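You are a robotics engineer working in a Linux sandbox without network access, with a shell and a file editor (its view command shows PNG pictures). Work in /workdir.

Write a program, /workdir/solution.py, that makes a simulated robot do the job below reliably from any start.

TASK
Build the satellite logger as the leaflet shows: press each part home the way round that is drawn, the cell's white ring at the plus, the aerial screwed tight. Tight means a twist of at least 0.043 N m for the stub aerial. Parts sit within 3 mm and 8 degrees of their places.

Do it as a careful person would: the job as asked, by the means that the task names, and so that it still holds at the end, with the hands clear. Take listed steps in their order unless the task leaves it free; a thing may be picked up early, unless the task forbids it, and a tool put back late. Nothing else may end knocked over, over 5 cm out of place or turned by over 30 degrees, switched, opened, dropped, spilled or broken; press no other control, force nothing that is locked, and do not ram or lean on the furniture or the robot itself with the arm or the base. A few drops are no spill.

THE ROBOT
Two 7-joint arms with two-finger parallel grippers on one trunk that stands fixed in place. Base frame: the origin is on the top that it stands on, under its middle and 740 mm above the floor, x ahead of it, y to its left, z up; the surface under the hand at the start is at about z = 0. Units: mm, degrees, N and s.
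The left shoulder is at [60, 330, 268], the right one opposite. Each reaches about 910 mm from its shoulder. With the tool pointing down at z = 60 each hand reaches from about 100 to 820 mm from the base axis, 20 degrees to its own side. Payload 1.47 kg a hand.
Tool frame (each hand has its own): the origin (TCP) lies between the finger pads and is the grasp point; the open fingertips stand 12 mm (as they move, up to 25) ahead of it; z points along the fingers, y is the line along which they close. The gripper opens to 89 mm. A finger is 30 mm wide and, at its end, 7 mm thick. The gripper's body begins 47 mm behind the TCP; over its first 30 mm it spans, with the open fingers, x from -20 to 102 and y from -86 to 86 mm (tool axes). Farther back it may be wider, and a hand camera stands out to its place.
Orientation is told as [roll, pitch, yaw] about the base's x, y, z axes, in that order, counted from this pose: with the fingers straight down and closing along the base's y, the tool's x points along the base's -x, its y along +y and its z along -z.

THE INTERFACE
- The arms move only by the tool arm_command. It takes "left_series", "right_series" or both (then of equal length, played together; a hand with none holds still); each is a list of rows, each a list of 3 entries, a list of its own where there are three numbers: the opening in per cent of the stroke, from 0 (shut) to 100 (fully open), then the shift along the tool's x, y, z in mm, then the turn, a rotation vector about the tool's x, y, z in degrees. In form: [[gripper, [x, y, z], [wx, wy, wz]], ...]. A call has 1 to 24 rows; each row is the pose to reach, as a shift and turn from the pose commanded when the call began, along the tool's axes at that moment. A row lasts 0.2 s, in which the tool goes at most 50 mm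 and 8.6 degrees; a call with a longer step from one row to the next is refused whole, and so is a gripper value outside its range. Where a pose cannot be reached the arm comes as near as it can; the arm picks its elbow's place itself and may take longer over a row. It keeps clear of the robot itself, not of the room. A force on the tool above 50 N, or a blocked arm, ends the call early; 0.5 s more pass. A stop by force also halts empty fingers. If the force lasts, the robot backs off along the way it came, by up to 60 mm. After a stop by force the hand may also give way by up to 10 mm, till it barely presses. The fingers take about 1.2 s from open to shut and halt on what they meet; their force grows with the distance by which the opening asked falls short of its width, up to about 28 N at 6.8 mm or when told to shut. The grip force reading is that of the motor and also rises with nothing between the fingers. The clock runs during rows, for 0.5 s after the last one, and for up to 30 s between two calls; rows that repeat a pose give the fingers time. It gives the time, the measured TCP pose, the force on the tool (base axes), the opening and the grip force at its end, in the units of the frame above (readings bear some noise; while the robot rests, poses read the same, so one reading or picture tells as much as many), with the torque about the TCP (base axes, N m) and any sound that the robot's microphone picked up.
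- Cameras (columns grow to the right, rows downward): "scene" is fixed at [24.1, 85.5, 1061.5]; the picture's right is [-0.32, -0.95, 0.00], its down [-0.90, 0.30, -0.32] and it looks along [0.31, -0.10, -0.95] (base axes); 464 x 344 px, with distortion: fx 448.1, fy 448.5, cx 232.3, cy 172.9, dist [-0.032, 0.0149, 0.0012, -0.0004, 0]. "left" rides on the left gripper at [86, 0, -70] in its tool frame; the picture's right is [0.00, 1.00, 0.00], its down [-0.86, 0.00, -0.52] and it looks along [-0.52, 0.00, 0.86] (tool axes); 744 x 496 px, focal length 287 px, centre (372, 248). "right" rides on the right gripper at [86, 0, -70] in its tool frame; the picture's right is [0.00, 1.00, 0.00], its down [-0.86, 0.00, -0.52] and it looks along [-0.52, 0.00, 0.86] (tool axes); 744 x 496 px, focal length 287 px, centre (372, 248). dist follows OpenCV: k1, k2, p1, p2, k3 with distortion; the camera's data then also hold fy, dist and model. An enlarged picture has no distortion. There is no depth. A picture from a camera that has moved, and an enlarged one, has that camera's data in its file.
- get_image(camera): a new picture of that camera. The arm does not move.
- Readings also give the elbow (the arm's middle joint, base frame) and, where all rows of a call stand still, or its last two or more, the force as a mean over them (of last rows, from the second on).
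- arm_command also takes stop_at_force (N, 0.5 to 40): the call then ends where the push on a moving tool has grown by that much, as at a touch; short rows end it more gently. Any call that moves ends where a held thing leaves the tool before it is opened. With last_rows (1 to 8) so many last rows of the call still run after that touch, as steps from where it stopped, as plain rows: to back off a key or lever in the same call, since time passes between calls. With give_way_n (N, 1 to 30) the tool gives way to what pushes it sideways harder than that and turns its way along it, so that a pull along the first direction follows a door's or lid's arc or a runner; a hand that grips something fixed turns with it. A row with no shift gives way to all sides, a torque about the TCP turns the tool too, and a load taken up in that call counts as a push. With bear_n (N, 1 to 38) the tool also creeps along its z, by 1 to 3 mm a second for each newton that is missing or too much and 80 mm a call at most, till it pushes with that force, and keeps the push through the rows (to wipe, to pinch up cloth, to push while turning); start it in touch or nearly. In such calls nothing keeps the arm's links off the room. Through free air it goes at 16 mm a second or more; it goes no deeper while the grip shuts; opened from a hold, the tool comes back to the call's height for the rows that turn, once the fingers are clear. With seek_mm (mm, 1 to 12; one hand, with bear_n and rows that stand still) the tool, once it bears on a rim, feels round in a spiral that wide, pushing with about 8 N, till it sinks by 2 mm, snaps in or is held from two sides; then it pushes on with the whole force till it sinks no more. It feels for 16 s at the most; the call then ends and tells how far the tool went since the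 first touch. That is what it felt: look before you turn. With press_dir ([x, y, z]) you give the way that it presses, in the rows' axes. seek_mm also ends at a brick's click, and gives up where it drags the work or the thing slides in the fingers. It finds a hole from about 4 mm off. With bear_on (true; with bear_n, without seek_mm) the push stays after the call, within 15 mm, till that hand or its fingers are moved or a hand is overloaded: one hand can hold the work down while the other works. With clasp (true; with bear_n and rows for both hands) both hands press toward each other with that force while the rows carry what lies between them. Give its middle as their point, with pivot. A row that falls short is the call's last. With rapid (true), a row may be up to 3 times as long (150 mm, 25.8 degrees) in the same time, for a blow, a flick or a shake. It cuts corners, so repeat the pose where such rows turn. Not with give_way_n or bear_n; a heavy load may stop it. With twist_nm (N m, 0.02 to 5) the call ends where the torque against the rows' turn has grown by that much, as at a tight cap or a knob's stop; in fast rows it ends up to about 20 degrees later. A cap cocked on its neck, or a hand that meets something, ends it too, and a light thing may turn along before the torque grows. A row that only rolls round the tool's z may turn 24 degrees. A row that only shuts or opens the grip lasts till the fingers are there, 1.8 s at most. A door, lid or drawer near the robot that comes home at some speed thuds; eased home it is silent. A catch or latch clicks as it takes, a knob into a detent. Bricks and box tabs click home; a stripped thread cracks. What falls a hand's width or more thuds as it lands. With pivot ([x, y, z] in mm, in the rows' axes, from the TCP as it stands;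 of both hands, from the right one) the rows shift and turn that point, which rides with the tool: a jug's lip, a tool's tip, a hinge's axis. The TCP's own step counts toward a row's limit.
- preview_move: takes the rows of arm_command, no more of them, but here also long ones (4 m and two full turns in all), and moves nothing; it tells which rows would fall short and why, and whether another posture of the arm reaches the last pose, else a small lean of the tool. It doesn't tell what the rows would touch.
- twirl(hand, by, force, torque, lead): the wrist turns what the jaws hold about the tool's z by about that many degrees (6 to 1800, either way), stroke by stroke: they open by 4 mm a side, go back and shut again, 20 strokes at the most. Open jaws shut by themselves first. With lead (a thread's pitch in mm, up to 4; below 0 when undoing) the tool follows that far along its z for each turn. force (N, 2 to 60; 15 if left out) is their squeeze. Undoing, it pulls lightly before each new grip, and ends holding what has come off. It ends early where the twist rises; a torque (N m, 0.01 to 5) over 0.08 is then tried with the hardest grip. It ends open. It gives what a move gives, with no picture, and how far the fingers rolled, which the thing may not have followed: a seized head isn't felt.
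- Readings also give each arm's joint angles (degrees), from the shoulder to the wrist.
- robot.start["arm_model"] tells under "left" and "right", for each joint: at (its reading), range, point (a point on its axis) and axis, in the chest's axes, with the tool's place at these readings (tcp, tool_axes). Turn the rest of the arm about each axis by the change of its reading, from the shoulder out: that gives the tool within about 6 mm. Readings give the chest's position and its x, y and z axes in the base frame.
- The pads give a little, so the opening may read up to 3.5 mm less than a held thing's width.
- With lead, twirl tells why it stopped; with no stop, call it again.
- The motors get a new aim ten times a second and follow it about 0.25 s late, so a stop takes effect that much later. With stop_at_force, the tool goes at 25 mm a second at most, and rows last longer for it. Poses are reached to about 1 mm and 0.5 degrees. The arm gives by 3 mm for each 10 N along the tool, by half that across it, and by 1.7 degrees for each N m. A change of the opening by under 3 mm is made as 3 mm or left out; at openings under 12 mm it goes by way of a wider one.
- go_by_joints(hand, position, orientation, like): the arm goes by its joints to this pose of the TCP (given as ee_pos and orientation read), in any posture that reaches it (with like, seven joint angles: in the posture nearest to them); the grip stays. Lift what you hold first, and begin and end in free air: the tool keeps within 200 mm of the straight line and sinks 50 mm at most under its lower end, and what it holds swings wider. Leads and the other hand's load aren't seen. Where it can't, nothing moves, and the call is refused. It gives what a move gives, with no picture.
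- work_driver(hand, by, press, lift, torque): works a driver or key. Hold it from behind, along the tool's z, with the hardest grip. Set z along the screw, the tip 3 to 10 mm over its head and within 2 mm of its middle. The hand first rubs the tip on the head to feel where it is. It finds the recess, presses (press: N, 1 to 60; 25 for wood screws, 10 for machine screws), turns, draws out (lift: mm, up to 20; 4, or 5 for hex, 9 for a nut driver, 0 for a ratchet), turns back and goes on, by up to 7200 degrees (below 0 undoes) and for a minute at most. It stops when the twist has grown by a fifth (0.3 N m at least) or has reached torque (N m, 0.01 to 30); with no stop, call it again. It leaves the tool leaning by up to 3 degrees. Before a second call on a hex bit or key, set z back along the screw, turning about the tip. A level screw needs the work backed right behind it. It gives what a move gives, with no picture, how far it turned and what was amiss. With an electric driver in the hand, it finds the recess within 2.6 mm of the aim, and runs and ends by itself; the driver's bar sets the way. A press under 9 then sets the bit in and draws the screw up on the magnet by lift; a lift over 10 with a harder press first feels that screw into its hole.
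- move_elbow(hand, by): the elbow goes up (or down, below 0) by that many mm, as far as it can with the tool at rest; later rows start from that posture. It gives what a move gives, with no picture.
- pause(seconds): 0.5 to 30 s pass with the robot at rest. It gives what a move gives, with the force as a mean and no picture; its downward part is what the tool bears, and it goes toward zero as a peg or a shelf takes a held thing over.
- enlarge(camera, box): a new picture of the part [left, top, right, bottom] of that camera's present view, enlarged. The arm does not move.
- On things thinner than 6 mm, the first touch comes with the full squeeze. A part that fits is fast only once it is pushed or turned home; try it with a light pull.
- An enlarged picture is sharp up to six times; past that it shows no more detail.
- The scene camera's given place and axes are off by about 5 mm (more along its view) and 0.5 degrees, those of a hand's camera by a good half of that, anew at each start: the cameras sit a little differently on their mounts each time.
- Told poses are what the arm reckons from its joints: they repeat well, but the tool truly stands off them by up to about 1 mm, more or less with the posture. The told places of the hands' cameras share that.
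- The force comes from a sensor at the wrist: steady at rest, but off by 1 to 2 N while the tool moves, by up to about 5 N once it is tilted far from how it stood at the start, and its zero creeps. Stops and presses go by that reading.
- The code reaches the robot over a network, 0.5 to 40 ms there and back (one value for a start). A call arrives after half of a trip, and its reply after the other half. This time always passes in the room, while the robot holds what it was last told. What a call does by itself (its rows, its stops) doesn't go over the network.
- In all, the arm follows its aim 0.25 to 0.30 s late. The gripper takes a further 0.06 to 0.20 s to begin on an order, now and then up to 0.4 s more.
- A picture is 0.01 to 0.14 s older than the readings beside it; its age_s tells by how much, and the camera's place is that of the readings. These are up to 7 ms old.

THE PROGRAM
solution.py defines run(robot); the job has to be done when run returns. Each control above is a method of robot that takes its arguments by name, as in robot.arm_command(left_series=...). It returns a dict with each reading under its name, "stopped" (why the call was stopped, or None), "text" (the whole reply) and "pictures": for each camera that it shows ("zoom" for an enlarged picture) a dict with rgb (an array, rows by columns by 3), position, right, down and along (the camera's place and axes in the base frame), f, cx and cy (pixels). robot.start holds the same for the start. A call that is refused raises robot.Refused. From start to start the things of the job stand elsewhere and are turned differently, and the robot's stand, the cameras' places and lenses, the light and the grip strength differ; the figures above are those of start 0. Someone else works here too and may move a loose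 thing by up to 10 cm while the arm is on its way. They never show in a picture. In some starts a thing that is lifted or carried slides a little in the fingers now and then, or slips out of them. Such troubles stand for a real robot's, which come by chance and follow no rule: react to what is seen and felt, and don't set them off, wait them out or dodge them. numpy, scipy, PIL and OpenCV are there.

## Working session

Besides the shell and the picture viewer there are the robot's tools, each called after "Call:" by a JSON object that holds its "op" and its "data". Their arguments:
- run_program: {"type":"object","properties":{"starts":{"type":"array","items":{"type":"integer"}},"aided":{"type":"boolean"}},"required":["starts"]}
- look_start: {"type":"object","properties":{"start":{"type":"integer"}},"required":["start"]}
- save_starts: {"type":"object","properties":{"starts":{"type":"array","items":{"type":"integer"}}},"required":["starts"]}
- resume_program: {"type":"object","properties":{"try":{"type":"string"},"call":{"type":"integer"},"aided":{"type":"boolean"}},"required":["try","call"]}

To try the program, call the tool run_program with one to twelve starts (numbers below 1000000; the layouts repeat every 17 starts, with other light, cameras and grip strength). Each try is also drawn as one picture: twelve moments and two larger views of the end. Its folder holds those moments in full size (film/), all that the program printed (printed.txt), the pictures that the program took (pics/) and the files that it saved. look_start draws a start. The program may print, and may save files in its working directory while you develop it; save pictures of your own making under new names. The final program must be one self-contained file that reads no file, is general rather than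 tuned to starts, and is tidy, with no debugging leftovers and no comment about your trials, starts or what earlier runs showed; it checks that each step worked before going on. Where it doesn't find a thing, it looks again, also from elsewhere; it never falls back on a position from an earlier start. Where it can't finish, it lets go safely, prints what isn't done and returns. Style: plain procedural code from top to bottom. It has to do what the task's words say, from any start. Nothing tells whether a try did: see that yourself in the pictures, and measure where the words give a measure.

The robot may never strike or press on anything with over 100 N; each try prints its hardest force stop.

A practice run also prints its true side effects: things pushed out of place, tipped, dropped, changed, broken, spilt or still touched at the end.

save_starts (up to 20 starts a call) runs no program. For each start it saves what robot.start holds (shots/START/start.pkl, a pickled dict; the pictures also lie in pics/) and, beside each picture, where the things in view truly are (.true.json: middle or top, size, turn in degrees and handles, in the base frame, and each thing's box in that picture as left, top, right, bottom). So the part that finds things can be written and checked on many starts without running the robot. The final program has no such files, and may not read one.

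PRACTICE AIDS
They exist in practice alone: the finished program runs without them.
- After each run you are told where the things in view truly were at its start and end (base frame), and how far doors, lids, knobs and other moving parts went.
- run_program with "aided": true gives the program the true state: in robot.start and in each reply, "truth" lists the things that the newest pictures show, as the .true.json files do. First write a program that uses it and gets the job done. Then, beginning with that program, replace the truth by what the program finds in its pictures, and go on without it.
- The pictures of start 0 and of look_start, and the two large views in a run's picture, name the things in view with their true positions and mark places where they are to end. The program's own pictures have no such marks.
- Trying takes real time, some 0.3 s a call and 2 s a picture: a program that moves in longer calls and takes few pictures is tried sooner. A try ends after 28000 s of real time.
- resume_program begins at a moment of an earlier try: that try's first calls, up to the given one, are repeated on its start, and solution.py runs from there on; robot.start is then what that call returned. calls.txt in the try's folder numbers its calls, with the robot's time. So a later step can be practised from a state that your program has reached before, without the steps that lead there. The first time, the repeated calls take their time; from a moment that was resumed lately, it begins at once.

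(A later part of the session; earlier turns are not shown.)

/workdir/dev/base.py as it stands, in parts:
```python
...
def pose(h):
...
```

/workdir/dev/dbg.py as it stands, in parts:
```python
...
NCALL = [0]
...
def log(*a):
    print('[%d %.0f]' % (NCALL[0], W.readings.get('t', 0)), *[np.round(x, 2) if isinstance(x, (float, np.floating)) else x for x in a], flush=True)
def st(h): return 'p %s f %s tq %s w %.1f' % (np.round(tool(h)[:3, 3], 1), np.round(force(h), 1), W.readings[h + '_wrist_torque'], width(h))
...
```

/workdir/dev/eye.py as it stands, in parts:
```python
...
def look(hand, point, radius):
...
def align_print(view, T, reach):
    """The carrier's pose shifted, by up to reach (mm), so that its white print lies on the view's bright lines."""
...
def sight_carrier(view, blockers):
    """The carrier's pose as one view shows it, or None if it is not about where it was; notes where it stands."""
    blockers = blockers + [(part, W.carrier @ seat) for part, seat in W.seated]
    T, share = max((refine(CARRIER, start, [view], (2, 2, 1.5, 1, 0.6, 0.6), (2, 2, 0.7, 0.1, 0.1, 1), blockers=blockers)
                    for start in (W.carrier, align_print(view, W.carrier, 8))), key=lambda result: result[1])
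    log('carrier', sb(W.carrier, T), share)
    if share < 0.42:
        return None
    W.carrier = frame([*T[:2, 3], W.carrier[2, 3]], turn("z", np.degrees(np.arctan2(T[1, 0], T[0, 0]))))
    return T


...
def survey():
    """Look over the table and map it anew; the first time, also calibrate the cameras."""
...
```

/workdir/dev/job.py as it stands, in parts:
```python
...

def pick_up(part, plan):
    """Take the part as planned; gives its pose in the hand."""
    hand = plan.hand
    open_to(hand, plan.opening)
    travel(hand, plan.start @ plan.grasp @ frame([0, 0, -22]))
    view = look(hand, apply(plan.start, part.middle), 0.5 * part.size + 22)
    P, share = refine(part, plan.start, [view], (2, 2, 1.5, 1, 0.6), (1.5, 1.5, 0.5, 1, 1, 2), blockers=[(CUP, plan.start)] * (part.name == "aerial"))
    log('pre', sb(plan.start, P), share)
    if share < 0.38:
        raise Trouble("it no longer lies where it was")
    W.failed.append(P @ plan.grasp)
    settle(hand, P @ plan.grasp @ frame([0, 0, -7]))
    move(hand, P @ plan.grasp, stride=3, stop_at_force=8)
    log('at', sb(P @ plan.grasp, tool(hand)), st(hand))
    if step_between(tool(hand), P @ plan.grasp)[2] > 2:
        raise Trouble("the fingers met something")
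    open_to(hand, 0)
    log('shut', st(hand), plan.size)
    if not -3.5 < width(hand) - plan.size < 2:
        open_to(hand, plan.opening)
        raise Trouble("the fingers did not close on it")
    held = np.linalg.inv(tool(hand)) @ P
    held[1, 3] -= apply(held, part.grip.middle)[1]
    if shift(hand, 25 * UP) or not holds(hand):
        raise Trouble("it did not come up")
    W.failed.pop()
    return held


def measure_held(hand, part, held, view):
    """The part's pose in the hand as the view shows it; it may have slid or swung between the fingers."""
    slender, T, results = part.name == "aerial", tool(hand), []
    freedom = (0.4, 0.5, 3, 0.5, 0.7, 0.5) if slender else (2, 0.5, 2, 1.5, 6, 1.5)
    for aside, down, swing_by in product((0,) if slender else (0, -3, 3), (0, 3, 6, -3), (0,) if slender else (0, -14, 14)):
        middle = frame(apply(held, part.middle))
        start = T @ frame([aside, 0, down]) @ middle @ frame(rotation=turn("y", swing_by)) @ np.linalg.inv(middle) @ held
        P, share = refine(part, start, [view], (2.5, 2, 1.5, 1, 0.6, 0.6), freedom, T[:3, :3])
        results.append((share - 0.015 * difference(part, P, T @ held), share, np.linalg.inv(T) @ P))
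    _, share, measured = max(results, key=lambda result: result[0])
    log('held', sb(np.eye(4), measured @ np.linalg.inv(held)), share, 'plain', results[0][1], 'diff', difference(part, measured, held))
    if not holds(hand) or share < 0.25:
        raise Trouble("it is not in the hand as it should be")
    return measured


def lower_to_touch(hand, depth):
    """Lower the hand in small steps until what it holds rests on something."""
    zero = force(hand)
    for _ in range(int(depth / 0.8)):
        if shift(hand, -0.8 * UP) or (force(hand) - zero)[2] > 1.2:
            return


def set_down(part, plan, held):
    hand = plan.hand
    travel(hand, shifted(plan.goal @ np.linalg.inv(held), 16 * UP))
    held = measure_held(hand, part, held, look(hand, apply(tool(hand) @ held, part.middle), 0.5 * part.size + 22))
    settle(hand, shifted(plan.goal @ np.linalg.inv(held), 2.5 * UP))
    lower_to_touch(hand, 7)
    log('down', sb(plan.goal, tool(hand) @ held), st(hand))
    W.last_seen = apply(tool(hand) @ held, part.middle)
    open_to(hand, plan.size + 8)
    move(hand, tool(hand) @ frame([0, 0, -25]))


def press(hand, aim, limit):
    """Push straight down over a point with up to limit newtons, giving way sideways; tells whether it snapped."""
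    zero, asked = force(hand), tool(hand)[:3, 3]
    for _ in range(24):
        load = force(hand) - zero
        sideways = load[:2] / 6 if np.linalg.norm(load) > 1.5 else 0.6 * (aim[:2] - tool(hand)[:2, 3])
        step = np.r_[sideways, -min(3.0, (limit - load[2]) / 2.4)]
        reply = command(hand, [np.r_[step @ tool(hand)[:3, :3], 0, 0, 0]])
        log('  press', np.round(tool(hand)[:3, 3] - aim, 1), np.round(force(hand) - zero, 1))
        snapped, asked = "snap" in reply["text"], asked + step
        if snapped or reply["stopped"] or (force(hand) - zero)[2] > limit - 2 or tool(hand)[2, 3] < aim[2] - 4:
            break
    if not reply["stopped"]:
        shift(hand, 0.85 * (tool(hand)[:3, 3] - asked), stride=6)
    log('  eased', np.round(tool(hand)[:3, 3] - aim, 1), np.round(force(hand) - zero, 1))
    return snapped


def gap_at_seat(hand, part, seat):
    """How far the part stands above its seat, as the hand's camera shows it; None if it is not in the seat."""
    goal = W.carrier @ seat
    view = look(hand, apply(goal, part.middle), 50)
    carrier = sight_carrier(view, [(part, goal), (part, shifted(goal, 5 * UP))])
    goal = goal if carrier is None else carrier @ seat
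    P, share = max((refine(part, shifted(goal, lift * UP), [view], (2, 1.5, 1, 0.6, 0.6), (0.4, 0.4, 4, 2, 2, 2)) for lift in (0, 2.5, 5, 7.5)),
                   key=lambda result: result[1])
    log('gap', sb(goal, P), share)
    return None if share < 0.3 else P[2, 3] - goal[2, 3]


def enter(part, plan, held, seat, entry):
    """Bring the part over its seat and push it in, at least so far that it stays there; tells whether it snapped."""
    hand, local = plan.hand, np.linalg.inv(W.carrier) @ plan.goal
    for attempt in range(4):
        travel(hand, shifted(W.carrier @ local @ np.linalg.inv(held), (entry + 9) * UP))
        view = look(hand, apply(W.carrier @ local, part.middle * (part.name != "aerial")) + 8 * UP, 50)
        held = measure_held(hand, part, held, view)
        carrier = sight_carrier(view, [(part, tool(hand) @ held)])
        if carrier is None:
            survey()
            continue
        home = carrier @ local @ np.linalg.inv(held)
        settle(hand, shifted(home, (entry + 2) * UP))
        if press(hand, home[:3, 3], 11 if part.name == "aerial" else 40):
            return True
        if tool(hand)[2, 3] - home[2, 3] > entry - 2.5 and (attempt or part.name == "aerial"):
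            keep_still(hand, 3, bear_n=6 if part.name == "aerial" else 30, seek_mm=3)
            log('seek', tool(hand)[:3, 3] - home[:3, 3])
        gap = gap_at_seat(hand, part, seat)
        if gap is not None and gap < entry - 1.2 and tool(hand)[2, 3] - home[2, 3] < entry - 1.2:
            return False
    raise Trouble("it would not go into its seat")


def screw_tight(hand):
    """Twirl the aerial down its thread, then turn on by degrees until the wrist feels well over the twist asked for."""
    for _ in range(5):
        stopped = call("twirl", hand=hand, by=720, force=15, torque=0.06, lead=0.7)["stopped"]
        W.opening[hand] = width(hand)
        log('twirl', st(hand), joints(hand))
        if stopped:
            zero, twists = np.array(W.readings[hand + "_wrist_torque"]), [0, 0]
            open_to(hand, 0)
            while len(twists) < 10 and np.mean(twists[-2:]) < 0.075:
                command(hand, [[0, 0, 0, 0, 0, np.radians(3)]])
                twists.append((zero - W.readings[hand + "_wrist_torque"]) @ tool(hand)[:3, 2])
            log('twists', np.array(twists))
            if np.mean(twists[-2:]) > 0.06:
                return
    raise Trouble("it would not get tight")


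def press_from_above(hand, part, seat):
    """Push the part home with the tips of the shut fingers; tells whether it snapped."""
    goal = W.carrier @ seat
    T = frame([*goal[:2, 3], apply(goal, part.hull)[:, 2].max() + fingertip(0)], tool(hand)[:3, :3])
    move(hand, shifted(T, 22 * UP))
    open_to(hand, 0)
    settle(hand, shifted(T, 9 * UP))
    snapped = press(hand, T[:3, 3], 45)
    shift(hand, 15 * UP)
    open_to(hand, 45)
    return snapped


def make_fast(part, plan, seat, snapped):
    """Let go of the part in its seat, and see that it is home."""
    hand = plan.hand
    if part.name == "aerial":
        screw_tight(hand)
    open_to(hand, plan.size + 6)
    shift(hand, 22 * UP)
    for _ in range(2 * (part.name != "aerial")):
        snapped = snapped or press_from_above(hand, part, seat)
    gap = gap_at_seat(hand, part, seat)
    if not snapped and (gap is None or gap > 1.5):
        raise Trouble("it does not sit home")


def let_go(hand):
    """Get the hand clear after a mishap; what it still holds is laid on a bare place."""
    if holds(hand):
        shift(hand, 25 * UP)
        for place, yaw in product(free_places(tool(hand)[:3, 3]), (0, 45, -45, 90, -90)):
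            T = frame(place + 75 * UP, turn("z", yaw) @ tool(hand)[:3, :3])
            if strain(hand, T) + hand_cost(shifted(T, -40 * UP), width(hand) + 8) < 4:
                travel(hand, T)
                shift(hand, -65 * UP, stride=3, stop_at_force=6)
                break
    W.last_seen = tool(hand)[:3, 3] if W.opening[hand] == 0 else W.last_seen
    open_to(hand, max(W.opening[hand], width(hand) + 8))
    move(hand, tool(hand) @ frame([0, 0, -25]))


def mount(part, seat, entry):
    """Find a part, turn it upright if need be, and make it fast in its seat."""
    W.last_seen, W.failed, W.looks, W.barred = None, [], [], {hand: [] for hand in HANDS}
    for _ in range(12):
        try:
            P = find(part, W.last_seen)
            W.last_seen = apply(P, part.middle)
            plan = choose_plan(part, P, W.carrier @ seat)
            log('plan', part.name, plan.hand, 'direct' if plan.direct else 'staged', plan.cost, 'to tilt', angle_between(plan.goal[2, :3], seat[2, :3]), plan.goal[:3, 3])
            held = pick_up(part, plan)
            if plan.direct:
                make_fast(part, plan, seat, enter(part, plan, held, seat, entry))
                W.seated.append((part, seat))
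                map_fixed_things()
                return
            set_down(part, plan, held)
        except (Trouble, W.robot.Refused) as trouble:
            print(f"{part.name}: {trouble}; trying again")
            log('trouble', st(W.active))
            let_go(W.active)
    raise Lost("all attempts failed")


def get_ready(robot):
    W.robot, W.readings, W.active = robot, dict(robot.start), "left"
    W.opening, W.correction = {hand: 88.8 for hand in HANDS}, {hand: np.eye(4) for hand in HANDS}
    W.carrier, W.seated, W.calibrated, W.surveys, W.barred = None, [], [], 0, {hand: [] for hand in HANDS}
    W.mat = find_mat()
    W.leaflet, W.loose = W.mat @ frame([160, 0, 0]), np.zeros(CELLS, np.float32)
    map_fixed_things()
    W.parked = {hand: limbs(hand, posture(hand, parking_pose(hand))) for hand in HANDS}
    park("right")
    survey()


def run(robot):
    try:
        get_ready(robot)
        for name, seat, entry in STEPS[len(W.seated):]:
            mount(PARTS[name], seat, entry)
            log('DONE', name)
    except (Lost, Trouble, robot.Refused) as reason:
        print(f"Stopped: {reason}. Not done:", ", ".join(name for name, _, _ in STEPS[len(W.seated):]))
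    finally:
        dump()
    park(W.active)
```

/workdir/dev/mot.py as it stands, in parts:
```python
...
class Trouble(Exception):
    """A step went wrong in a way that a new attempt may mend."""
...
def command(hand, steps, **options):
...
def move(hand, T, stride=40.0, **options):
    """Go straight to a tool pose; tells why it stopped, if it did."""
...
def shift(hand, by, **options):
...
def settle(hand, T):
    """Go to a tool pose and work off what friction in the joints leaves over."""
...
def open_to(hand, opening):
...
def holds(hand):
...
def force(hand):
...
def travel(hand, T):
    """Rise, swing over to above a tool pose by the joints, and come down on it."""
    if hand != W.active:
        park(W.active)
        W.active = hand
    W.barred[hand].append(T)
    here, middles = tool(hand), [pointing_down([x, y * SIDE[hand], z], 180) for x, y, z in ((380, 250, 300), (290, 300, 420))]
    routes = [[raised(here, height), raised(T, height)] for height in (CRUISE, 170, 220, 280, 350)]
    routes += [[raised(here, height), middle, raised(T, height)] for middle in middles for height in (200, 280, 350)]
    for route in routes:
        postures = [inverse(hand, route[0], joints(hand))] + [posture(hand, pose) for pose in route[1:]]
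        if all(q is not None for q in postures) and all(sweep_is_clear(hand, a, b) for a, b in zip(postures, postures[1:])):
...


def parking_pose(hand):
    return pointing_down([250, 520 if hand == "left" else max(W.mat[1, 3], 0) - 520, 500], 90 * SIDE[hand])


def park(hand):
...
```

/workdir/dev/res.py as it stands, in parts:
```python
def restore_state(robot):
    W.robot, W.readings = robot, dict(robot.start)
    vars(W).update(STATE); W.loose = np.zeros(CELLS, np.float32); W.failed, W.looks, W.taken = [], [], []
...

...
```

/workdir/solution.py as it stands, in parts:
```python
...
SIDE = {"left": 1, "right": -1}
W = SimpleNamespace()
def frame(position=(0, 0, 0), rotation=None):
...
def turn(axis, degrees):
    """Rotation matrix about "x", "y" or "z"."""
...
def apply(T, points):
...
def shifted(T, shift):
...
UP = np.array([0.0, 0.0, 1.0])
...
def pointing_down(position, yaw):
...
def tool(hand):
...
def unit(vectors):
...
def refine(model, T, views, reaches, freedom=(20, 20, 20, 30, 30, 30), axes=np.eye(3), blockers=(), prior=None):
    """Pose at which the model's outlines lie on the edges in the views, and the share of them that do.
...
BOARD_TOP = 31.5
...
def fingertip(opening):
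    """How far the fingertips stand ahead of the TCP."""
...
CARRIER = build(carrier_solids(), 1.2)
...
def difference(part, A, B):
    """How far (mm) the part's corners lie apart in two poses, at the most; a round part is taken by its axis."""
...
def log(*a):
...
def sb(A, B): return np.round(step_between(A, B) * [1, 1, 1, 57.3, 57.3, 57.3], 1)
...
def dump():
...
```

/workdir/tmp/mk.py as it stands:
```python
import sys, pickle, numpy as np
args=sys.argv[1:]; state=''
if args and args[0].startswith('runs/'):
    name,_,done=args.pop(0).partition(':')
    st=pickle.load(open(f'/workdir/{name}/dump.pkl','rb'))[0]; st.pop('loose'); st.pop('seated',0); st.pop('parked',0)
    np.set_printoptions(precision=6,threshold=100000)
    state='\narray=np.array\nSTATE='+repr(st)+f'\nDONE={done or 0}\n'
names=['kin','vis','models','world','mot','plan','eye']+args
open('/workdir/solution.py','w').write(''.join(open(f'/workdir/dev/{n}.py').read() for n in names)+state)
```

```bash
cd /workdir && python3 - <<'E'
def sub(path, old, new):
    s=open(path).read(); assert s.count(old)==1,(path,old,s.count(old)); open(path,'w').write(s.replace(old,new))
sub('dev/mot.py','''    return pointing_down([250, 520 if hand == "left" else max(W.mat[1, 3], 0) - 520, 500], 90 * SIDE[hand])
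''','''    return pointing_down([200, max(480 * SIDE[hand], W.mat[1, 3] - 520), 520], 135 * SIDE[hand])
''')
s=open('dev/job.py').read()
a=s.index('def measure_held'); b=s.index('def lower_to_touch')
s=s[:a]+'''def measure_held(hand, part, held, view, slides=(0,)):
    """The part's pose in the hand as the view shows it. One view shows depth badly, so only the given slides are tried."""
    slender, T, results = part.name == "aerial", tool(hand), []
    freedom = (2, 0.5, 0.05, 0.3, 0.3, 0.5) if slender else (2, 0.5, 0.05, 1.5, 1.5, 1.5)
    for aside, down, swing_by in product((0, -3, 3), slides, (0,) if slender else (0, -8, 8, -16, 16)):
        middle = frame(apply(held, part.middle))
        start = T @ frame([aside, 0, down]) @ middle @ frame(rotation=turn("y", swing_by)) @ np.linalg.inv(middle) @ held
        P, share = refine(part, start, [view], (2.5, 2, 1.5, 1, 0.6, 0.6), freedom, T[:3, :3])
        results.append((share - 0.02 * abs(down) - 0.008 * abs(swing_by) - 0.01 * difference(part, P, T @ held), share, np.linalg.inv(T) @ P))
    _, share, measured = max(results, key=lambda result: result[0])
    log('held', sb(np.eye(4), measured @ np.linalg.inv(held)), 'mid', apply(measured, part.middle) - apply(held, part.middle), share, 'plain', results[0][1])
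    if not holds(hand) or share < 0.25:
        raise Trouble("it is not in the hand as it should be")
    return measured


'''+s[b:]
s=s.replace('''part.middle), 0.5 * part.size + 22))
    settle(hand, shifted(plan.goal''','''part.middle), 0.5 * part.size + 22), SLIDES)
    settle(hand, shifted(plan.goal''')
s=s.replace('''def pick_up(part, plan):''','''SLIDES = (0, 3, 6, -3)
SEARCH = ((0, 0), (0, 0), (1.3, 0), (-1.3, 0), (0, 1.3), (0, -1.3), (2.6, 0), (-2.6, 0), (0, 0))


def pick_up(part, plan):''')
a=s.index('def press(hand'); b=s.index('def gap_at_seat')
s=s[:a]+'''def press(hand, aim, limit, rim=np.inf):
    """Push straight down over a point, giving way sideways, until something snaps or the push has reached the limit (N).

    A hard stop above the height rim ends the push early. Gives the height of the first touch.
    """
    zero, asked, touch = force(hand), tool(hand)[:3, 3], None
    inward = unit(np.array([60, 330 * SIDE[hand]]) - aim[:2])
    for _ in range(24):
        load, here = force(hand) - zero, tool(hand)[:3, 3]
        touch = here[2] + load[2] / 30 if touch is None and load[2] > 2 else touch
        if W.snapped or load[2] > limit - 2 or here[2] < aim[2] - 4 or (load[2] > 12 and here[2] > max(rim, touch - 0.8)):
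            break
        down = min(3.0 if touch is None else 2.2, (limit - load[2]) / 2.4)
        sideways = 0.6 * (aim[:2] - here[:2]) if touch is None else (load[:2] + down * inward) / 6
        stopped = command(hand, [np.r_[np.r_[sideways, -down] @ tool(hand)[:3, :3], 0, 0, 0]])["stopped"]
        asked = tool(hand)[:3, 3] if stopped else asked + np.r_[sideways, -down]
        log('  press', np.round(tool(hand)[:3, 3] - aim, 1), np.round(force(hand) - zero, 1))
        if stopped:
            break
    shift(hand, 0.85 * (tool(hand)[:3, 3] - asked), stride=6)
    log('  eased', np.round(tool(hand)[:3, 3] - aim, 1), np.round(force(hand) - zero, 1))
    return touch


'''+s[b:]
a=s.index('def enter('); b=s.index('def screw_tight')
s=s[:a]+'''def enter(part, plan, held, seat, entry):
    """Bring the part over its seat and push it in, at least so far that it stays there.

    Where it stands up on the rim, that tells how far it reaches out of the hand; it is then aimed anew.
    """
    hand, local, slides = plan.hand, np.linalg.inv(W.carrier) @ plan.goal, SLIDES
    travel(hand, shifted(W.carrier @ local @ np.linalg.inv(held), (entry + 12) * UP))
    for offset in SEARCH:
        view = look(hand, apply(W.carrier @ local, part.middle * (part.name != "aerial")) + 8 * UP, 50)
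        held = measure_held(hand, part, held, view, slides)
        if not sight_carrier(view, [(part, tool(hand) @ held)]):
            survey()
            travel(hand, shifted(W.carrier @ local @ np.linalg.inv(held), (entry + 12) * UP))
            continue
        home = W.carrier @ local @ np.linalg.inv(held) @ frame([*offset, 0])
        settle(hand, shifted(home, (entry + 6) * UP))
        W.snapped = False
        touch = press(hand, home[:3, 3], 11 if part.name == "aerial" else 30, home[2, 3] + entry - 3)
        depth = 0 if touch is None else min(touch, home[2, 3] + entry + 1) - tool(hand)[2, 3]
        log('enter', part.name, offset, 'touch', None if touch is None else touch - home[2, 3] - entry, 'depth', depth, W.snapped)
        if W.snapped or depth > 3 or (touch is not None and tool(hand)[2, 3] < home[2, 3] + entry - 4):
            return
        if touch is not None and depth < 1:
            held, slides = frame([0, 0, touch - home[2, 3] - entry]) @ held, (0,)
        shift(hand, 12 * UP)
    raise Trouble("it would not go into its seat")


'''+s[b:]
a=s.index('def press_from_above'); b=s.index('def let_go')
s=s[:a]+'''def press_from_above(hand, part, seat):
    """Push the part home with the tips of the shut fingers."""
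    goal = W.carrier @ seat
    T = frame([*goal[:2, 3], apply(goal, part.hull)[:, 2].max() + fingertip(0)], tool(hand)[:3, :3])
    move(hand, shifted(T, 22 * UP))
    open_to(hand, 0)
    settle(hand, shifted(T, 9 * UP))
    press(hand, T[:3, 3], 45)
    shift(hand, 15 * UP)
    open_to(hand, 45)


def make_fast(part, plan, seat):
    """Let go of the part in its seat, and see that it is home."""
    hand = plan.hand
    if part.name == "aerial":
        screw_tight(hand)
    open_to(hand, plan.size + 6)
    W.last_seen = apply(W.carrier @ seat, part.middle)
    shift(hand, 22 * UP)
    if not W.snapped and part.name != "aerial":
        press_from_above(hand, part, seat)
    gap = gap_at_seat(hand, part, seat)
    if not W.snapped and (gap is None or gap > 1.5):
        raise Trouble("it does not sit home")


'''+s[b:]
s=s.replace('''                make_fast(part, plan, seat, enter(part, plan, held, seat, entry))
''','''                enter(part, plan, held, seat, entry)
                make_fast(part, plan, seat)
''')
s=s.replace('''W.robot, W.readings, W.active = robot, dict(robot.start), "left"''','''W.robot, W.readings, W.active, W.snapped = robot, dict(robot.start), "left", False''')
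s=s.replace('''            log('DONE', name)
    except''','''            log('DONE', name)
        park(W.active)
    except''').replace('''        dump()
    park(W.active)
''','''        dump()
''')
s=s.replace('''    carrier = sight_carrier(view, [(part, goal), (part, shifted(goal, 5 * UP))])
    goal = goal if carrier is None else carrier @ seat
''','''    sight_carrier(view, [(part, goal), (part, shifted(goal, 5 * UP))])
    goal = W.carrier @ seat
''')
open('dev/job.py','w').write(s)
sub('dev/eye.py','''    """The carrier's pose as one view shows it, or None if it is not about where it was; notes where it stands."""
    blockers = blockers + [(part, W.carrier @ seat) for part, seat in W.seated]
    T, share = max((refine(CARRIER, start, [view], (2, 2, 1.5, 1, 0.6, 0.6), (2, 2, 0.7, 0.1, 0.1, 1), blockers=blockers)
                    for start in (W.carrier, align_print(view, W.carrier, 8))), key=lambda result: result[1])
    log('carrier', sb(W.carrier, T), share)
    if share < 0.42:
        return None
    W.carrier = frame([*T[:2, 3], W.carrier[2, 3]], turn("z", np.degrees(np.arctan2(T[1, 0], T[0, 0]))))
    return T
''','''    """Note the carrier's pose as one view shows it; tells whether it is about where it was."""
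    blockers = blockers + [(part, W.carrier @ seat) for part, seat in W.seated]
    T, share = max((refine(CARRIER, start, [view], (2, 2, 1.5, 1, 0.6, 0.6), (2, 2, 0.7, 0.1, 0.1, 1), blockers=blockers)
                    for start in (W.carrier, align_print(view, W.carrier, 8))), key=lambda result: result[1])
    log('carrier', sb(W.carrier, T), share)
    if share > 0.42:
        ray = view.pose[:3, 2] / view.pose[2, 2]
        W.carrier = frame(T[:3, 3] + ray * (BOARD_TOP - T[2, 3]), turn("z", np.degrees(np.arctan2(T[1, 0], T[0, 0]))))
    return share > 0.42
''')
sub('dev/res.py','W.robot, W.readings = robot, dict(robot.start)','W.robot, W.readings, W.snapped = robot, dict(robot.start), False')
E
python3 tmp/mk.py find dbg job && python3 -c "import ast;ast.parse(open('solution.py').read())"
```

```text
(no output)
```

```bash
cd /workdir && python3 - <<'E'
s=open('dev/dbg.py').read()
s=s.replace("""    print('[%d %.0f]' % (NCALL[0], W.readings.get('t', 0)), *[np.round(x, 2) if isinstance(x, (float, np.floating)) else x for x in a], flush=True)""",
"""    _print('[%d %.0f]' % (NCALL[0], W.readings.get('t', 0)), *[np.round(x, 2) if isinstance(x, (float, np.floating)) else x for x in a], flush=True, file=LOG)
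_print = print
LOG = open('log.txt', 'w')
def print(*a):
    log('PRINT', *a)
    if 'trying again' not in str(a): _print(*a)""")
open('dev/dbg.py','w').write(s)
E
cat > tmp/s.sh <<'E'
#!/bin/bash
# summary of runs: tmp/s.sh 030
for d in /workdir/runs/$1_start${2:-*}; do echo "== $d"; grep -E "PRINT|enter |DONE|stopped|twists|survey" $d/log.txt | sed -E 's/ +/ /g; s/; trying again//; s/PRINT //' | cut -c1-150 | awk '/DONE/{printf " DONE\n"; next} {printf "%s | ", $0} END{print ""}'; done
E
chmod +x tmp/s.sh; python3 tmp/mk.py find dbg job
```

```text
(no output)
```

Call:
{"op": "run_program", "data": {"starts": [17,18,20], "aided": true}}

```text
start 17: the program ran to its end; ended at 1424 s after 971 calls; force stops 0; side effects: none; picture: runs/031_start17/film.png
truly, at the start (base frame, mm): carrier board middle [308.0, -68.0, 29.0], turned -90.0 degrees; logger controller middle [189.0, 85.0, 6.0], turned 179.0 degrees; logger display middle [253.0, 177.0, 18.0], turned -90.0 degrees; satellite receiver middle [202.0, 298.0, 16.0], turned -24.0 degrees; motion sensor middle [333.0, 107.0, 18.0], turned -90.0 degrees; memory module middle [149.0, -5.0, 6.0], turned -66.0 degrees; radio module middle [272.0, 291.0, 15.0], turned 1.0 degrees; charging module middle [363.0, -449.0, 14.0], turned 110.0 degrees; menu encoder middle [206.0, -354.0, 16.0], turned 129.0 degrees; screw terminal middle [447.0, -216.0, 15.0], turned -85.0 degrees; screw terminal middle [233.0, -256.0, 15.0], turned 12.0 degrees; menu knob middle [278.0, -327.0, 16.0], turned 32.0 degrees; stub aerial middle [323.0, -383.0, 36.0], turned -90.0 degrees; logger cell middle [367.0, -337.0, 17.0], turned -177.0 degrees; leaflet middle [608.0, -62.0, 133.0], turned -89.0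 degrees; logger work board middle [338.0, -68.0, 9.0], turned -90.0 degrees
truly, at the end (base frame, mm): carrier board middle [308.0, -68.0, 29.0], turned -90.0 degrees; logger controller middle [335.0, 14.0, 41.0], turned -91.0 degrees; logger display middle [270.0, -46.0, 39.0], turned -90.0 degrees; satellite receiver middle [332.0, -38.0, 42.0], turned -90.0 degrees; motion sensor middle [322.0, -88.0, 39.0], turned -90.0 degrees; memory module middle [266.0, 14.0, 40.0], turned -90.0 degrees; radio module middle [316.0, -134.0, 40.0], turned -90.0 degrees; charging module middle [264.0, -150.0, 40.0], turned -90.0 degrees; menu encoder middle [268.0, -100.0, 49.0], turned -90.0 degrees; screw terminal middle [374.0, 44.0, 44.0], turned -90.0 degrees; screw terminal middle [374.0, -2.0, 44.0], turned -90.0 degrees; menu knob middle [268.0, -100.0, 62.0], turned 90.0 degrees; stub aerial middle [330.0, -172.0, 66.0], turned 0.0 degrees; logger cell middle [368.0, -110.0, 44.0], turned -90.0 degrees

start 18: the program ran to its end; ended at 912 s after 652 calls; force stops 0; side effects: none; picture: runs/031_start18/film.png
truly, at the start (base frame, mm): carrier board middle [308.0, 32.0, 29.0], turned -90.0 degrees; logger controller middle [326.0, 397.0, 14.0], turned -155.0 degrees; logger display middle [253.0, 277.0, 18.0], turned -90.0 degrees; satellite receiver middle [170.0, 130.0, 8.0], turned 47.0 degrees; motion sensor middle [333.0, 207.0, 18.0], turned -90.0 degrees; memory module middle [208.0, 199.0, 14.0], turned 90.0 degrees; radio module middle [382.0, 295.0, 15.0], turned 144.0 degrees; charging module middle [177.0, -79.0, 6.0], turned -143.0 degrees; menu encoder middle [314.0, -249.0, 16.0], turned -91.0 degrees; screw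 terminal middle [476.0, -66.0, 15.0], turned -60.0 degrees; screw terminal middle [206.0, -294.0, 15.0], turned 121.0 degrees; menu knob middle [388.0, -286.0, 16.0], turned 94.0 degrees; stub aerial middle [323.0, -283.0, 36.0], turned -90.0 degrees; logger cell middle [441.0, -208.0, 17.0], turned -98.0 degrees; leaflet middle [621.0, 123.0, 133.0], turned -90.0 degrees; logger work board middle [338.0, 32.0, 9.0], turned -90.0 degrees
truly, at the end (base frame, mm): carrier board middle [308.0, 32.0, 29.0], turned -90.0 degrees; logger controller middle [326.0, 397.0, 14.0], turned -155.0 degrees; logger display middle [253.0, 277.0, 18.0], turned -90.0 degrees; satellite receiver middle [170.0, 130.0, 8.0], turned 47.0 degrees; motion sensor middle [333.0, 207.0, 18.0], turned -90.0 degrees; memory module middle [208.0, 199.0, 14.0], turned 90.0 degrees; radio module middle [382.0, 295.0, 15.0], turned 144.0 degrees; charging module middle [177.0, -79.0, 6.0], turned -143.0 degrees; menu encoder middle [314.0, -249.0, 16.0], turned -91.0 degrees; screw terminal middle [436.0, 103.0, 18.0], turned 60.0 degrees; menu knob middle [388.0, -286.0, 16.0], turned 94.0 degrees; stub aerial middle [323.0, -283.0, 36.0], turned -90.0 degrees; logger cell middle [441.0, -208.0, 17.0], turned -98.0 degrees; logger work board middle [338.0, 32.0, 9.0], turned -90.0 degrees; leaflet middle [621.0, 123.0, 133.0], turned -90.0 degrees
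Stopped: all attempts failed. Not done: terminal, cell, receiver, controller, radio, sensor, display, memory, charger, encoder, knob, aerial

start 20: the program ran to its end; ended at 1244 s after 890 calls; force stops 0; side effects: none; picture: runs/031_start20/film.png
truly, at the start (base frame, mm): carrier board middle [326.0, -60.0, 29.0], turned 100.0 degrees; logger controller middle [341.0, 212.0, 14.0], turned -130.0 degrees; logger display middle [253.0, 177.0, 18.0], turned -90.0 degrees; satellite receiver middle [333.0, 303.0, 16.0], turned -164.0 degrees; motion sensor middle [333.0, 107.0, 18.0], turned -90.0 degrees; memory module middle [160.0, 138.0, 6.0], turned 26.0 degrees; radio module middle [204.0, 235.0, 15.0], turned -87.0 degrees; charging module middle [418.0, -374.0, 14.0], turned -159.0 degrees; menu encoder middle [371.0, -381.0, 16.0], turned 6.0 degrees; screw terminal middle [427.0, -245.0, 15.0], turned 140.0 degrees; menu knob middle [325.0, -351.0, 16.0], turned 166.0 degrees; stub aerial middle [323.0, -383.0, 36.0], turned -90.0 degrees; logger cell middle [348.0, -305.0, 17.0], turned -54.0 degrees; leaflet middle [608.0, -143.0, 133.0], turned -90.0 degrees; logger work board middle [338.0, -68.0, 9.0], turned -90.0 degrees; blue work t-shirt middle [351.0, -577.0, 44.0], its own corners (two of the hem, then the upper outer ends) [[343.0, -483.0, 3.0], [370.0, -588.0, 2.0], [222.0, -496.0, 12.0], [410.0, -508.0, 1.0]], the middle of its top edge [319.0, -687.0, 5.0], 12% lying open
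truly, at the end (base frame, mm): carrier board middle [324.0, -61.0, 29.0], turned 101.0 degrees; logger controller middle [314.0, -147.0, 40.0], turned 101.0 degrees; logger display middle [366.0, -76.0, 39.0], turned 100.0 degrees; satellite receiver middle [306.0, -95.0, 42.0], turned 101.0 degrees; motion sensor middle [307.0, -44.0, 39.0], turned 100.0 degrees; memory module middle [381.0, -134.0, 40.0], turned 101.0 degrees; radio module middle [304.0, 2.0, 40.0], turned 101.0 degrees; charging module middle [352.0, 27.0, 40.0], turned 100.0 degrees; menu encoder middle [358.0, -22.0, 49.0], turned 100.0 degrees; screw terminal middle [272.0, -138.0, 44.0], turned 101.0 degrees; screw terminal middle [280.0, -184.0, 44.0], turned 101.0 degrees; menu knob middle [358.0, -22.0, 62.0], turned 30.0 degrees; stub aerial middle [283.0, 37.0, 66.0], turned -48.0 degrees; logger cell middle [258.0, -31.0, 44.0], turned 101.0 degrees
```

```bash
cd /workdir; tmp/s.sh 031
```

```text
== /workdir/runs/031_start17
[41 64] survey [337.56 -67.31 -0. ] [308.98 -67.94 31.51] [510.57 -47.39 0.01] | [53 98] terminal: it no longer lies where it was | [85 138] survey [337.29 -66.97 -0. ] [308.98 -67.94 31.51] [510.29 -66.88 0.02] | [199 308] enter terminal (0, 0) touch -5.77 depth 1.28 True |  DONE
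[275 418] enter terminal (0, 0) touch -5.57 depth 1.52 True |  DONE
[312 466] enter cell (0, 0) touch -3.93 depth 5.86 True |  DONE
[386 568] enter receiver (0, 0) touch 1.07 depth 4.12 False |  DONE
[480 694] enter controller (0, 0) touch -0.64 depth 5.17 True |  DONE
[518 753] enter radio (0, 0) touch -0.45 depth 0.63 False | [536 767] enter radio (0, 0) touch 1.15 depth 7.24 True |  DONE
[578 825] enter sensor (0, 0) touch -1.05 depth 5.83 True |  DONE
[617 877] enter display (0, 0) touch -0.38 depth 6.96 True |  DONE
[658 934] enter memory (0, 0) touch -0.54 depth 3.85 False |  DONE
[740 1049] enter charger (0, 0) touch -1.25 depth 5.2 True |  DONE
[846 1195] enter encoder (0, 0) touch -0.37 depth 5.98 True |  DONE
[893 1254] enter knob (0, 0) touch -9.39 depth 4.46 False |  DONE
[955 1331] enter aerial (0, 0) touch -3.9 depth 0.17 False | [963 1412] twists [0. 0. 0.03 0.04 0.02 0.02 0.16] |  DONE

== /workdir/runs/031_start18
[43 72] survey [337.49 32.54 -0. ] [308.57 31.92 31.5 ] [522.75 132.05 0.01] | [104 165] ! go_by_joints stopped (left hand): the held thing left the tool; the commanded pose is now the measured one  | [104 165] terminal: stopped on the way | [135 206] survey [336.83 32.78 -0. ] [308.57 31.92 31.5 ] [522.09 132.3 0.01] | [207 324] enter terminal (0, 0) touch -1.44 depth 5.98 True |  DONE
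[228 362] ! arm_command stopped in row 2 (left hand): the held thing left the tool; the commanded pose is now the measured one  | [228 362] terminal: stopped on the way | [649 912] Stopped: all attempts failed. Not done: terminal, cell, receiver, controller, radio, sensor, display, memory, charger, encoder, knob, aerial | 
== /workdir/runs/031_start20
[42 64] survey [337.76 -68.32 -0. ] [324.66 -60.71 31.49] [ 510.56 -148.74 0. ] | [118 177] enter terminal (0, 0) touch -6.25 depth 1.21 True |  DONE
[192 277] enter terminal (0, 0) touch -1.33 depth 0.27 False | [208 289] enter terminal (0, 0) touch 1.23 depth 3.19 False |  DONE
[243 330] ! arm_command stopped in row 3 (right hand): the force on the tool changed by as much as was asked; the commanded pose now l  | [243 330] cell: the fingers met something | [260 354] ! arm_command stopped in row 3 (right hand): the force on the tool changed by as much as was asked; the commanded pose now l  | [260 354] cell: the fingers met something | [331 443] enter cell (0, 0) touch -3.9 depth 6.55 True |  DONE
[375 505] enter receiver (0, 0) touch -0.07 depth 6.89 True |  DONE
[414 563] enter controller (0, 0) touch -1.06 depth 6.53 True |  DONE
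[488 660] enter radio (0, 0) touch -0.91 depth 5.59 True |  DONE
[528 716] enter sensor (0, 0) touch 0.56 depth 7.37 True |  DONE
[569 777] enter display (0, 0) touch -0.4 depth 0.13 False | [587 791] enter display (0, 0) touch 0.23 depth 7.27 True |  DONE
[632 854] enter memory (0, 0) touch 0.95 depth 4.57 False |  DONE
[689 923] enter charger (0, 0) touch 0.92 depth 7.57 True |  DONE
[764 1025] enter encoder (0, 0) touch -0.74 depth 5.91 True |  DONE
[802 1071] enter knob (0, 0) touch -1.13 depth 9.85 True |  DONE
[844 1125] enter aerial (0, 0) touch -3.18 depth 0.11 False | [853 1132] enter aerial (0, 0) touch 5.31 depth -4.08 False | [864 1140] enter aerial (1.3, 0) touch -0.27 depth 0.66 False | [878 1150] enter aerial (-1.3, 0) touch -4.87 depth 0.09 False | [885 1238] twists [0. 0. 0.04 0.05 0.07 0.13] |  DONE
```

View /workdir/runs/031_start17/film.png

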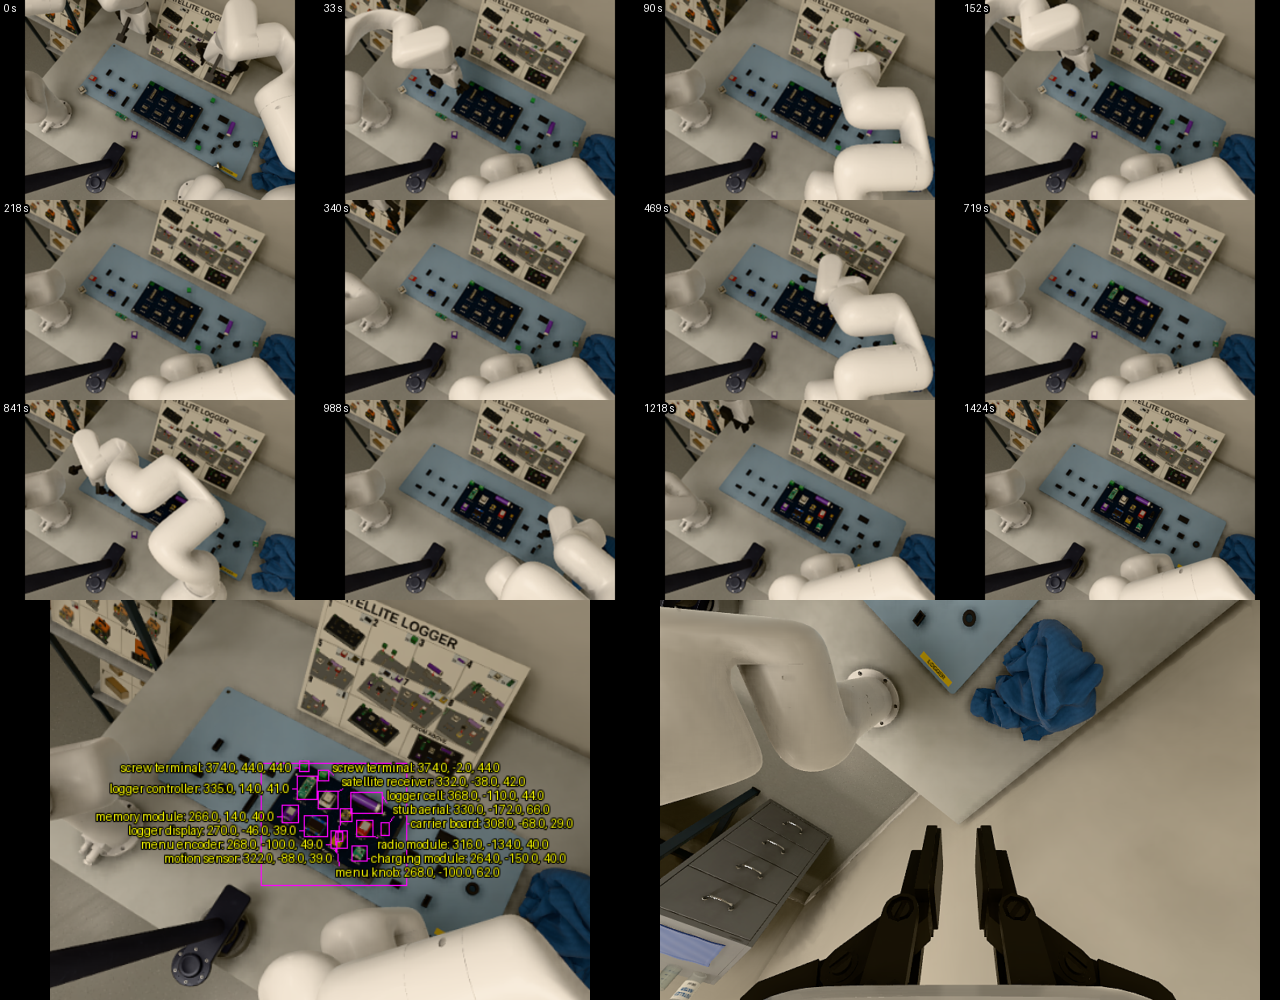

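```bash
cd /workdir && awk -F'[][ ]' '$2>=856' runs/031_start17/log.txt | sed -E 's/ +/ /g' | cut -c1-190; echo =====; awk -F'[][ ]' '$2>=790' runs/031_start20/log.txt | sed -E 's/ +/ /g' | cut -c1-190
```

```text
[857 1209] inspect knob [ 278.25 -324.23 28.23] [ 278.01 -326.82 15.66] share 0.73 0.5 tilt 0.56
[857 1209] plan knob left direct 2.08 to tilt 0.0 [268.15 -99.73 54.5 ]
[863 1226] pre [ 0.1 -0.4 0.1 0.3 0.3 -0.1] 0.73
[868 1231] at [ 0.1 0.4 0.1 0.1 0.1 -0. ] p [ 285.8 -326.5 36. ] f [-0.3 0.6 -0.6] tq [-0.06, -0.02, 0.01] w 24.4
[869 1232] shut p [ 285.8 -326.6 36. ] f [-0.3 0.7 -0.2] tq [-0.08, -0.02, 0.0] w 15.9 15.5
[874 1238] held [ 0.1 0.6 0. 0.4 -0.4 -0. ] mid [-0.02 0.45 -0. ] 0.79 plain 0.79
[874 1238] carrier [ 0.7 0.3 0. 0. 0. -0.1] 0.88
[880 1244] press [-0.2 0.4 13.2] [ 0. -0.1 0.3]
[881 1245] press [ 0.1 -0.7 10. ] [ 0. -0.1 0.1]
[882 1245] press [-0.1 0.1 7.2] [ 0.4 -0.4 0.2]
[883 1246] press [0. 0.2 4.6] [ 0.3 -0.3 0.3]
[884 1247] press [-0.1 0.3 1.2] [ 0.5 -0.5 0. ]
[885 1248] press [ 0.1 -0.4 0.4] [-0.5 1.5 4.9]
[886 1248] press [ 0.2 -0.3 0.3] [-0.6 1.9 7.6]
[887 1249] press [ 0.2 -0.5 0.2] [-0.8 2.3 11.2]
[888 1250] press [ 0.2 -0.7 -0.1] [-1.7 1.7 14.1]
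[889 1251] press [ 0.1 -0.8 -0.6] [-1.7 1.3 16.6]
[890 1252] press [ 0.1 -0.9 -1.7] [-1.2 0.7 17.9]
[891 1252] press [ 0.1 -0.7 -3.5] [-1. 1.1 17.7]
[892 1253] press [ 0.2 -0.8 -4.3] [-1.2 1.1 20.3]
[893 1254] eased [ 0.2 -1.2 -3.9] [-0.7 1.2 5.6]
[893 1254] enter knob (0, 0) touch -9.39 depth 4.46 False
[903 1263] press [0.3 0.1 6. ] [-0.4 0.2 0. ]
[904 1264] press [-0.6 -0.4 2.6] [-0.4 0.3 0.3]
[905 1265] press [-0.6 0.1 0.4] [-0.3 0.3 0.5]
[906 1265] press [ 0.5 0.1 -0.7] [-1.1 1.1 4.7]
[907 1266] press [ 0.4 -0. -0.8] [-1.3 1.9 7.6]
[908 1267] press [ 0.4 -0. -1. ] [-1.7 3.1 12.4]
[909 1268] press [ 0.4 -0. -1.1] [-1.8 3.4 15.8]
[910 1268] press [ 0.5 -0.1 -1.2] [-2.3 4.7 19.5]
[911 1269] press [ 0.4 0.1 -1.2] [-1.7 4. 21.6]
[912 1270] press [ 0.4 0.2 -1.4] [-1.4 3.9 24.2]
[913 1271] ! arm_command None heard: snap
[913 1271] press [ 0.2 0.9 -2.2] [-1.6 3.5 26. ]
[914 1272] eased [ 0.3 0.9 -1.9] [-1.2 1.5 6.4]
[917 1274] carrier [-0. 0.2 0.1 0.1 0. -0. ] 0.92
[917 1274] gap [-0. 0.1 -0.6 -0.2 1.1 0. ] 0.83
[917 1274] DONE knob
[927 1293] inspect aerial [ 322.6 -382.73 33.8 ] [ 323.05 -382.93 34.04] share 0.75 0.72 tilt 0.16
[927 1293] plan aerial right direct 0.78 to tilt 0.0 [ 330.37 -172.52 38.5 ]
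[933 1310] pre [-0.2 0.5 0.2 -0. 0.4 -0. ] 0.81
[938 1315] at [ 0.2 0.1 -0.4 -0.4 0.1 -0.3] p [ 324.1 -386. 43.9] f [ 0.6 1.3 -0.4] tq [-0.18, 0.1, 0.03] w 21.6
[939 1316] shut p [ 324.1 -386.1 43.8] f [ 0.2 1.2 -0.2] tq [-0.16, 0.05, 0.03] w 12.4 12.2
[944 1322] held [ 0.6 -0.2 0. 0.1 -0. 0. ] mid [ 0.57 -0.19 0. ] 0.39 plain 0.39
[944 1322] carrier [-0.5 -0.5 0. -0.1 0. 0.2] 0.85
[950 1327] press [-0.1 0.6 9.5] [0.6 0. 0. ]
[951 1328] press [ 0.4 -0.5 6.6] [0.4 0.5 1.5]
[952 1328] press [0.2 0.2 3.5] [ 1.9 -0.4 0.7]
[953 1329] press [-0.3 0.2 2.4] [ 0.6 -0.4 5.1]
[954 1330] press [-0.3 0.2 2.4] [-1.4 -1.2 10.2]
[955 1331] eased [-0.2 0.2 2.4] [ 0. -0.3 3.8]
[955 1331] enter aerial (0, 0) touch -3.9 depth 0.17 False
[956 1372] ! twirl None fingers rolled: 720.0 | strokes: 5
[956 1372] twirl p [ 329.5 -172.5 75.6] f [ 0.3 1.3 -0.8] tq [-0.18, 0.06, 0.03] w 19.2 [-16.7 -19.2 50.7 158.3 24.5 37.7 162.3]
[957 1407] ! twirl the twist at the wrist rose to the torque asked for 
[957 1407] twirl p [ 329.8 -172.7 74.9] f [ 0.5 1.2 -1. ] tq [-0.18, 0.1, 0.03] w 19.2 [ -8.8 -16.7 42.1 158.9 19.2 35.9 107.2]
[963 1412] twists [0. 0. 0.03 0.04 0.02 0.02 0.16]
[966 1414] carrier [ 0.5 -0.5 0.5 0. 0.1 -0.2] 0.72
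[966 1414] gap [ 0.1 -0.1 0.3 0.2 0.3 0. ] 0.42
[966 1414] DONE aerial
=====
[792 1063] press [ 0.2 -1. 12.4] [0. 0.2 0. ]
[793 1064] press [0.1 0.1 9.6] [0.1 0.1 0. ]
[794 1065] press [0.3 0.2 8.7] [-1.4 -1.3 4.5]
[795 1066] press [0.2 0.6 8.4] [-1.1 -1.4 7.4]
[796 1066] press [0.4 0.7 8.4] [-2.9 -1.8 11.6]
[797 1067] press [0.1 0.6 7.6] [1. 2. 2.8]
[798 1068] press [-0.5 -0.5 0.4] [0.5 0. 4.4]
[799 1068] press [-0.5 -0.6 0.2] [0.6 0.7 6.8]
[800 1069] press [-0.4 -0.4 0. ] [-0.7 -0.5 10.9]
[801 1070] ! arm_command None heard: snap
[801 1070] press [-0.1 -0.2 -1. ] [-0.9 -1.6 15. ]
[802 1071] eased [ 0.1 -0.1 -1. ] [-1.4 0.8 4.6]
[802 1071] enter knob (0, 0) touch -1.13 depth 9.85 True
[805 1073] carrier [ 0.3 0.1 0.6 0. 0.1 -0. ] 0.91
[805 1073] gap [ 0.1 0. -0.9 -0.2 0.1 0. ] 0.84
[805 1073] DONE knob
[818 1093] inspect aerial [ 322.23 -383.47 34.04] [ 322.78 -383.58 34.5 ] share 0.73 0.58 tilt 0.25
[818 1093] plan aerial right direct 0.95 to tilt 0.0 [286.7 38.54 38.5 ]
[823 1106] pre [ 0.5 0.4 0.1 0.1 -0.4 0. ] 0.72
[826 1108] at [ 0.5 -0.3 0.1 -0.1 -0.1 -0.2] p [ 323.1 -382.7 45.2] f [-0.4 -0.2 0. ] tq [0.02, -0.06, 0.03] w 20.8
[827 1110] shut p [ 323.1 -382.7 45.1] f [-0.4 0. 0. ] tq [0.01, -0.05, 0.03] w 12.5 12.2
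[832 1116] held [ 0.1 -0.4 0. 0. -0. 0. ] mid [ 0.07 -0.37 0. ] 0.3 plain 0.3
[832 1116] carrier [0.2 0. 0.7 0. 0. 0. ] 0.81
[838 1121] press [0.1 0.5 9.3] [-0.1 0. 0.1]
[839 1122] press [0.2 0.4 6. ] [0. 0. 0.1]
[840 1122] press [-0.4 -0. 3.1] [ 0.4 2.2 -0.4]
[841 1123] press [-0.4 -0. 3.1] [-2. -0.6 6.4]
[842 1124] press [-0.4 -0. 3.1] [-2.6 -1.6 8.6]
[843 1124] press [-0.4 -0. 3.1] [-1.5 -1.6 10. ]
[844 1125] eased [-0.4 -0. 3.2] [-0.4 -0.5 2.7]
[844 1125] enter aerial (0, 0) touch -3.18 depth 0.11 False
[846 1126] held [ 3.2 0.2 0. 0.1 -0. 0. ] mid [3.17 0.24 0. ] 0.32 plain 0.32
[846 1126] carrier [-0.7 1.5 0.7 0. 0. 0.9] 0.81
[850 1130] press [-0. 0.1 11.7] [-1.6 -0.2 3.9]
[851 1130] press [ 0.2 0.2 11.7] [-2.7 -1.7 8.1]
[852 1131] press [ 0.3 0.3 11.6] [-2. -2.1 9.7]
[853 1132] eased [ 0.8 -0.1 11.6] [-0.9 0.4 2.5]
[853 1132] enter aerial (0, 0) touch 5.31 depth -4.08 False
[855 1132] held [-4.3 -0.1 -0. -0. -0. 0. ] mid [-4.29 -0.06 -0. ] 0.38 plain 0.14
[855 1132] carrier [ 0.3 -0.2 0.9 0. 0. -0. ] 0.83
[859 1136] press [ 0.3 -0.5 9.5] [ 0.1 0.1 -0.1]
[860 1137] press [ 0.5 -0.1 6.1] [0.1 0.2 0.1]
[861 1138] press [0.3 0.1 6. ] [-1.4 -4.3 7.7]
[862 1138] press [ 0.2 -0.2 5.9] [-0.7 -2.9 8.4]
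[863 1139] press [ 0.2 -0.4 5.7] [-1.5 -2.2 9.8]
[864 1140] eased [-0. -0.6 5.6] [-0.5 -1. 2.6]
[864 1140] enter aerial (1.3, 0) touch -0.27 depth 0.66 False
[866 1141] held [ 0.2 -0.2 0. -0. -0. 0. ] mid [ 0.19 -0.16 0. ] 0.36 plain 0.34
[866 1141] carrier [ 0.5 -0.1 0.8 0. 0. -0. ] 0.83
[872 1146] press [ 0. -0.4 10. ] [0.1 0. 0. ]
[873 1146] press [-0.1 0.4 7.2] [ 0.1 -0.1 0.2]
[874 1147] press [0.1 0.9 3.8] [0.4 0.3 0.2]
[875 1148] press [0.2 0.4 2.3] [1.3 2.4 0.6]
[876 1149] press [0.1 0.5 1.4] [0. 1.2 5.7]
[877 1149] press [0.1 0.5 1.4] [-1.1 -1.2 10.7]
[878 1150] eased [0.1 0.5 1.5] [0.4 0.7 1.2]
[878 1150] enter aerial (-1.3, 0) touch -4.87 depth 0.09 False
[879 1199] ! twirl None fingers rolled: 720.0 | strokes: 6
[879 1199] twirl p [283.1 36.2 75.4] f [-0.3 0. -0.2] tq [-0.01, -0.04, 0.03] w 19.2 [ 35.6 7.5 23.1 136.8 -5.9 36.2 -7.1]
[880 1234] ! twirl the twist at the wrist rose to the torque asked for 
[880 1234] twirl p [283. 36.7 74.5] f [-0.5 0.3 -0.1] tq [-0.05, -0.07, 0.03] w 19.2 [ 32.2 7.9 26.6 136.8 -7.4 36.1 -10. ]
[885 1238] twists [0. 0. 0.04 0.05 0.07 0.13]
[888 1240] carrier [ 0.3 -0.1 0.6 0. 0.1 0.1] 0.84
[888 1240] gap [ 0.1 0. -0.3 -0.4 -1.1 0.1] 0.44
[888 1240] DONE aerial
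```

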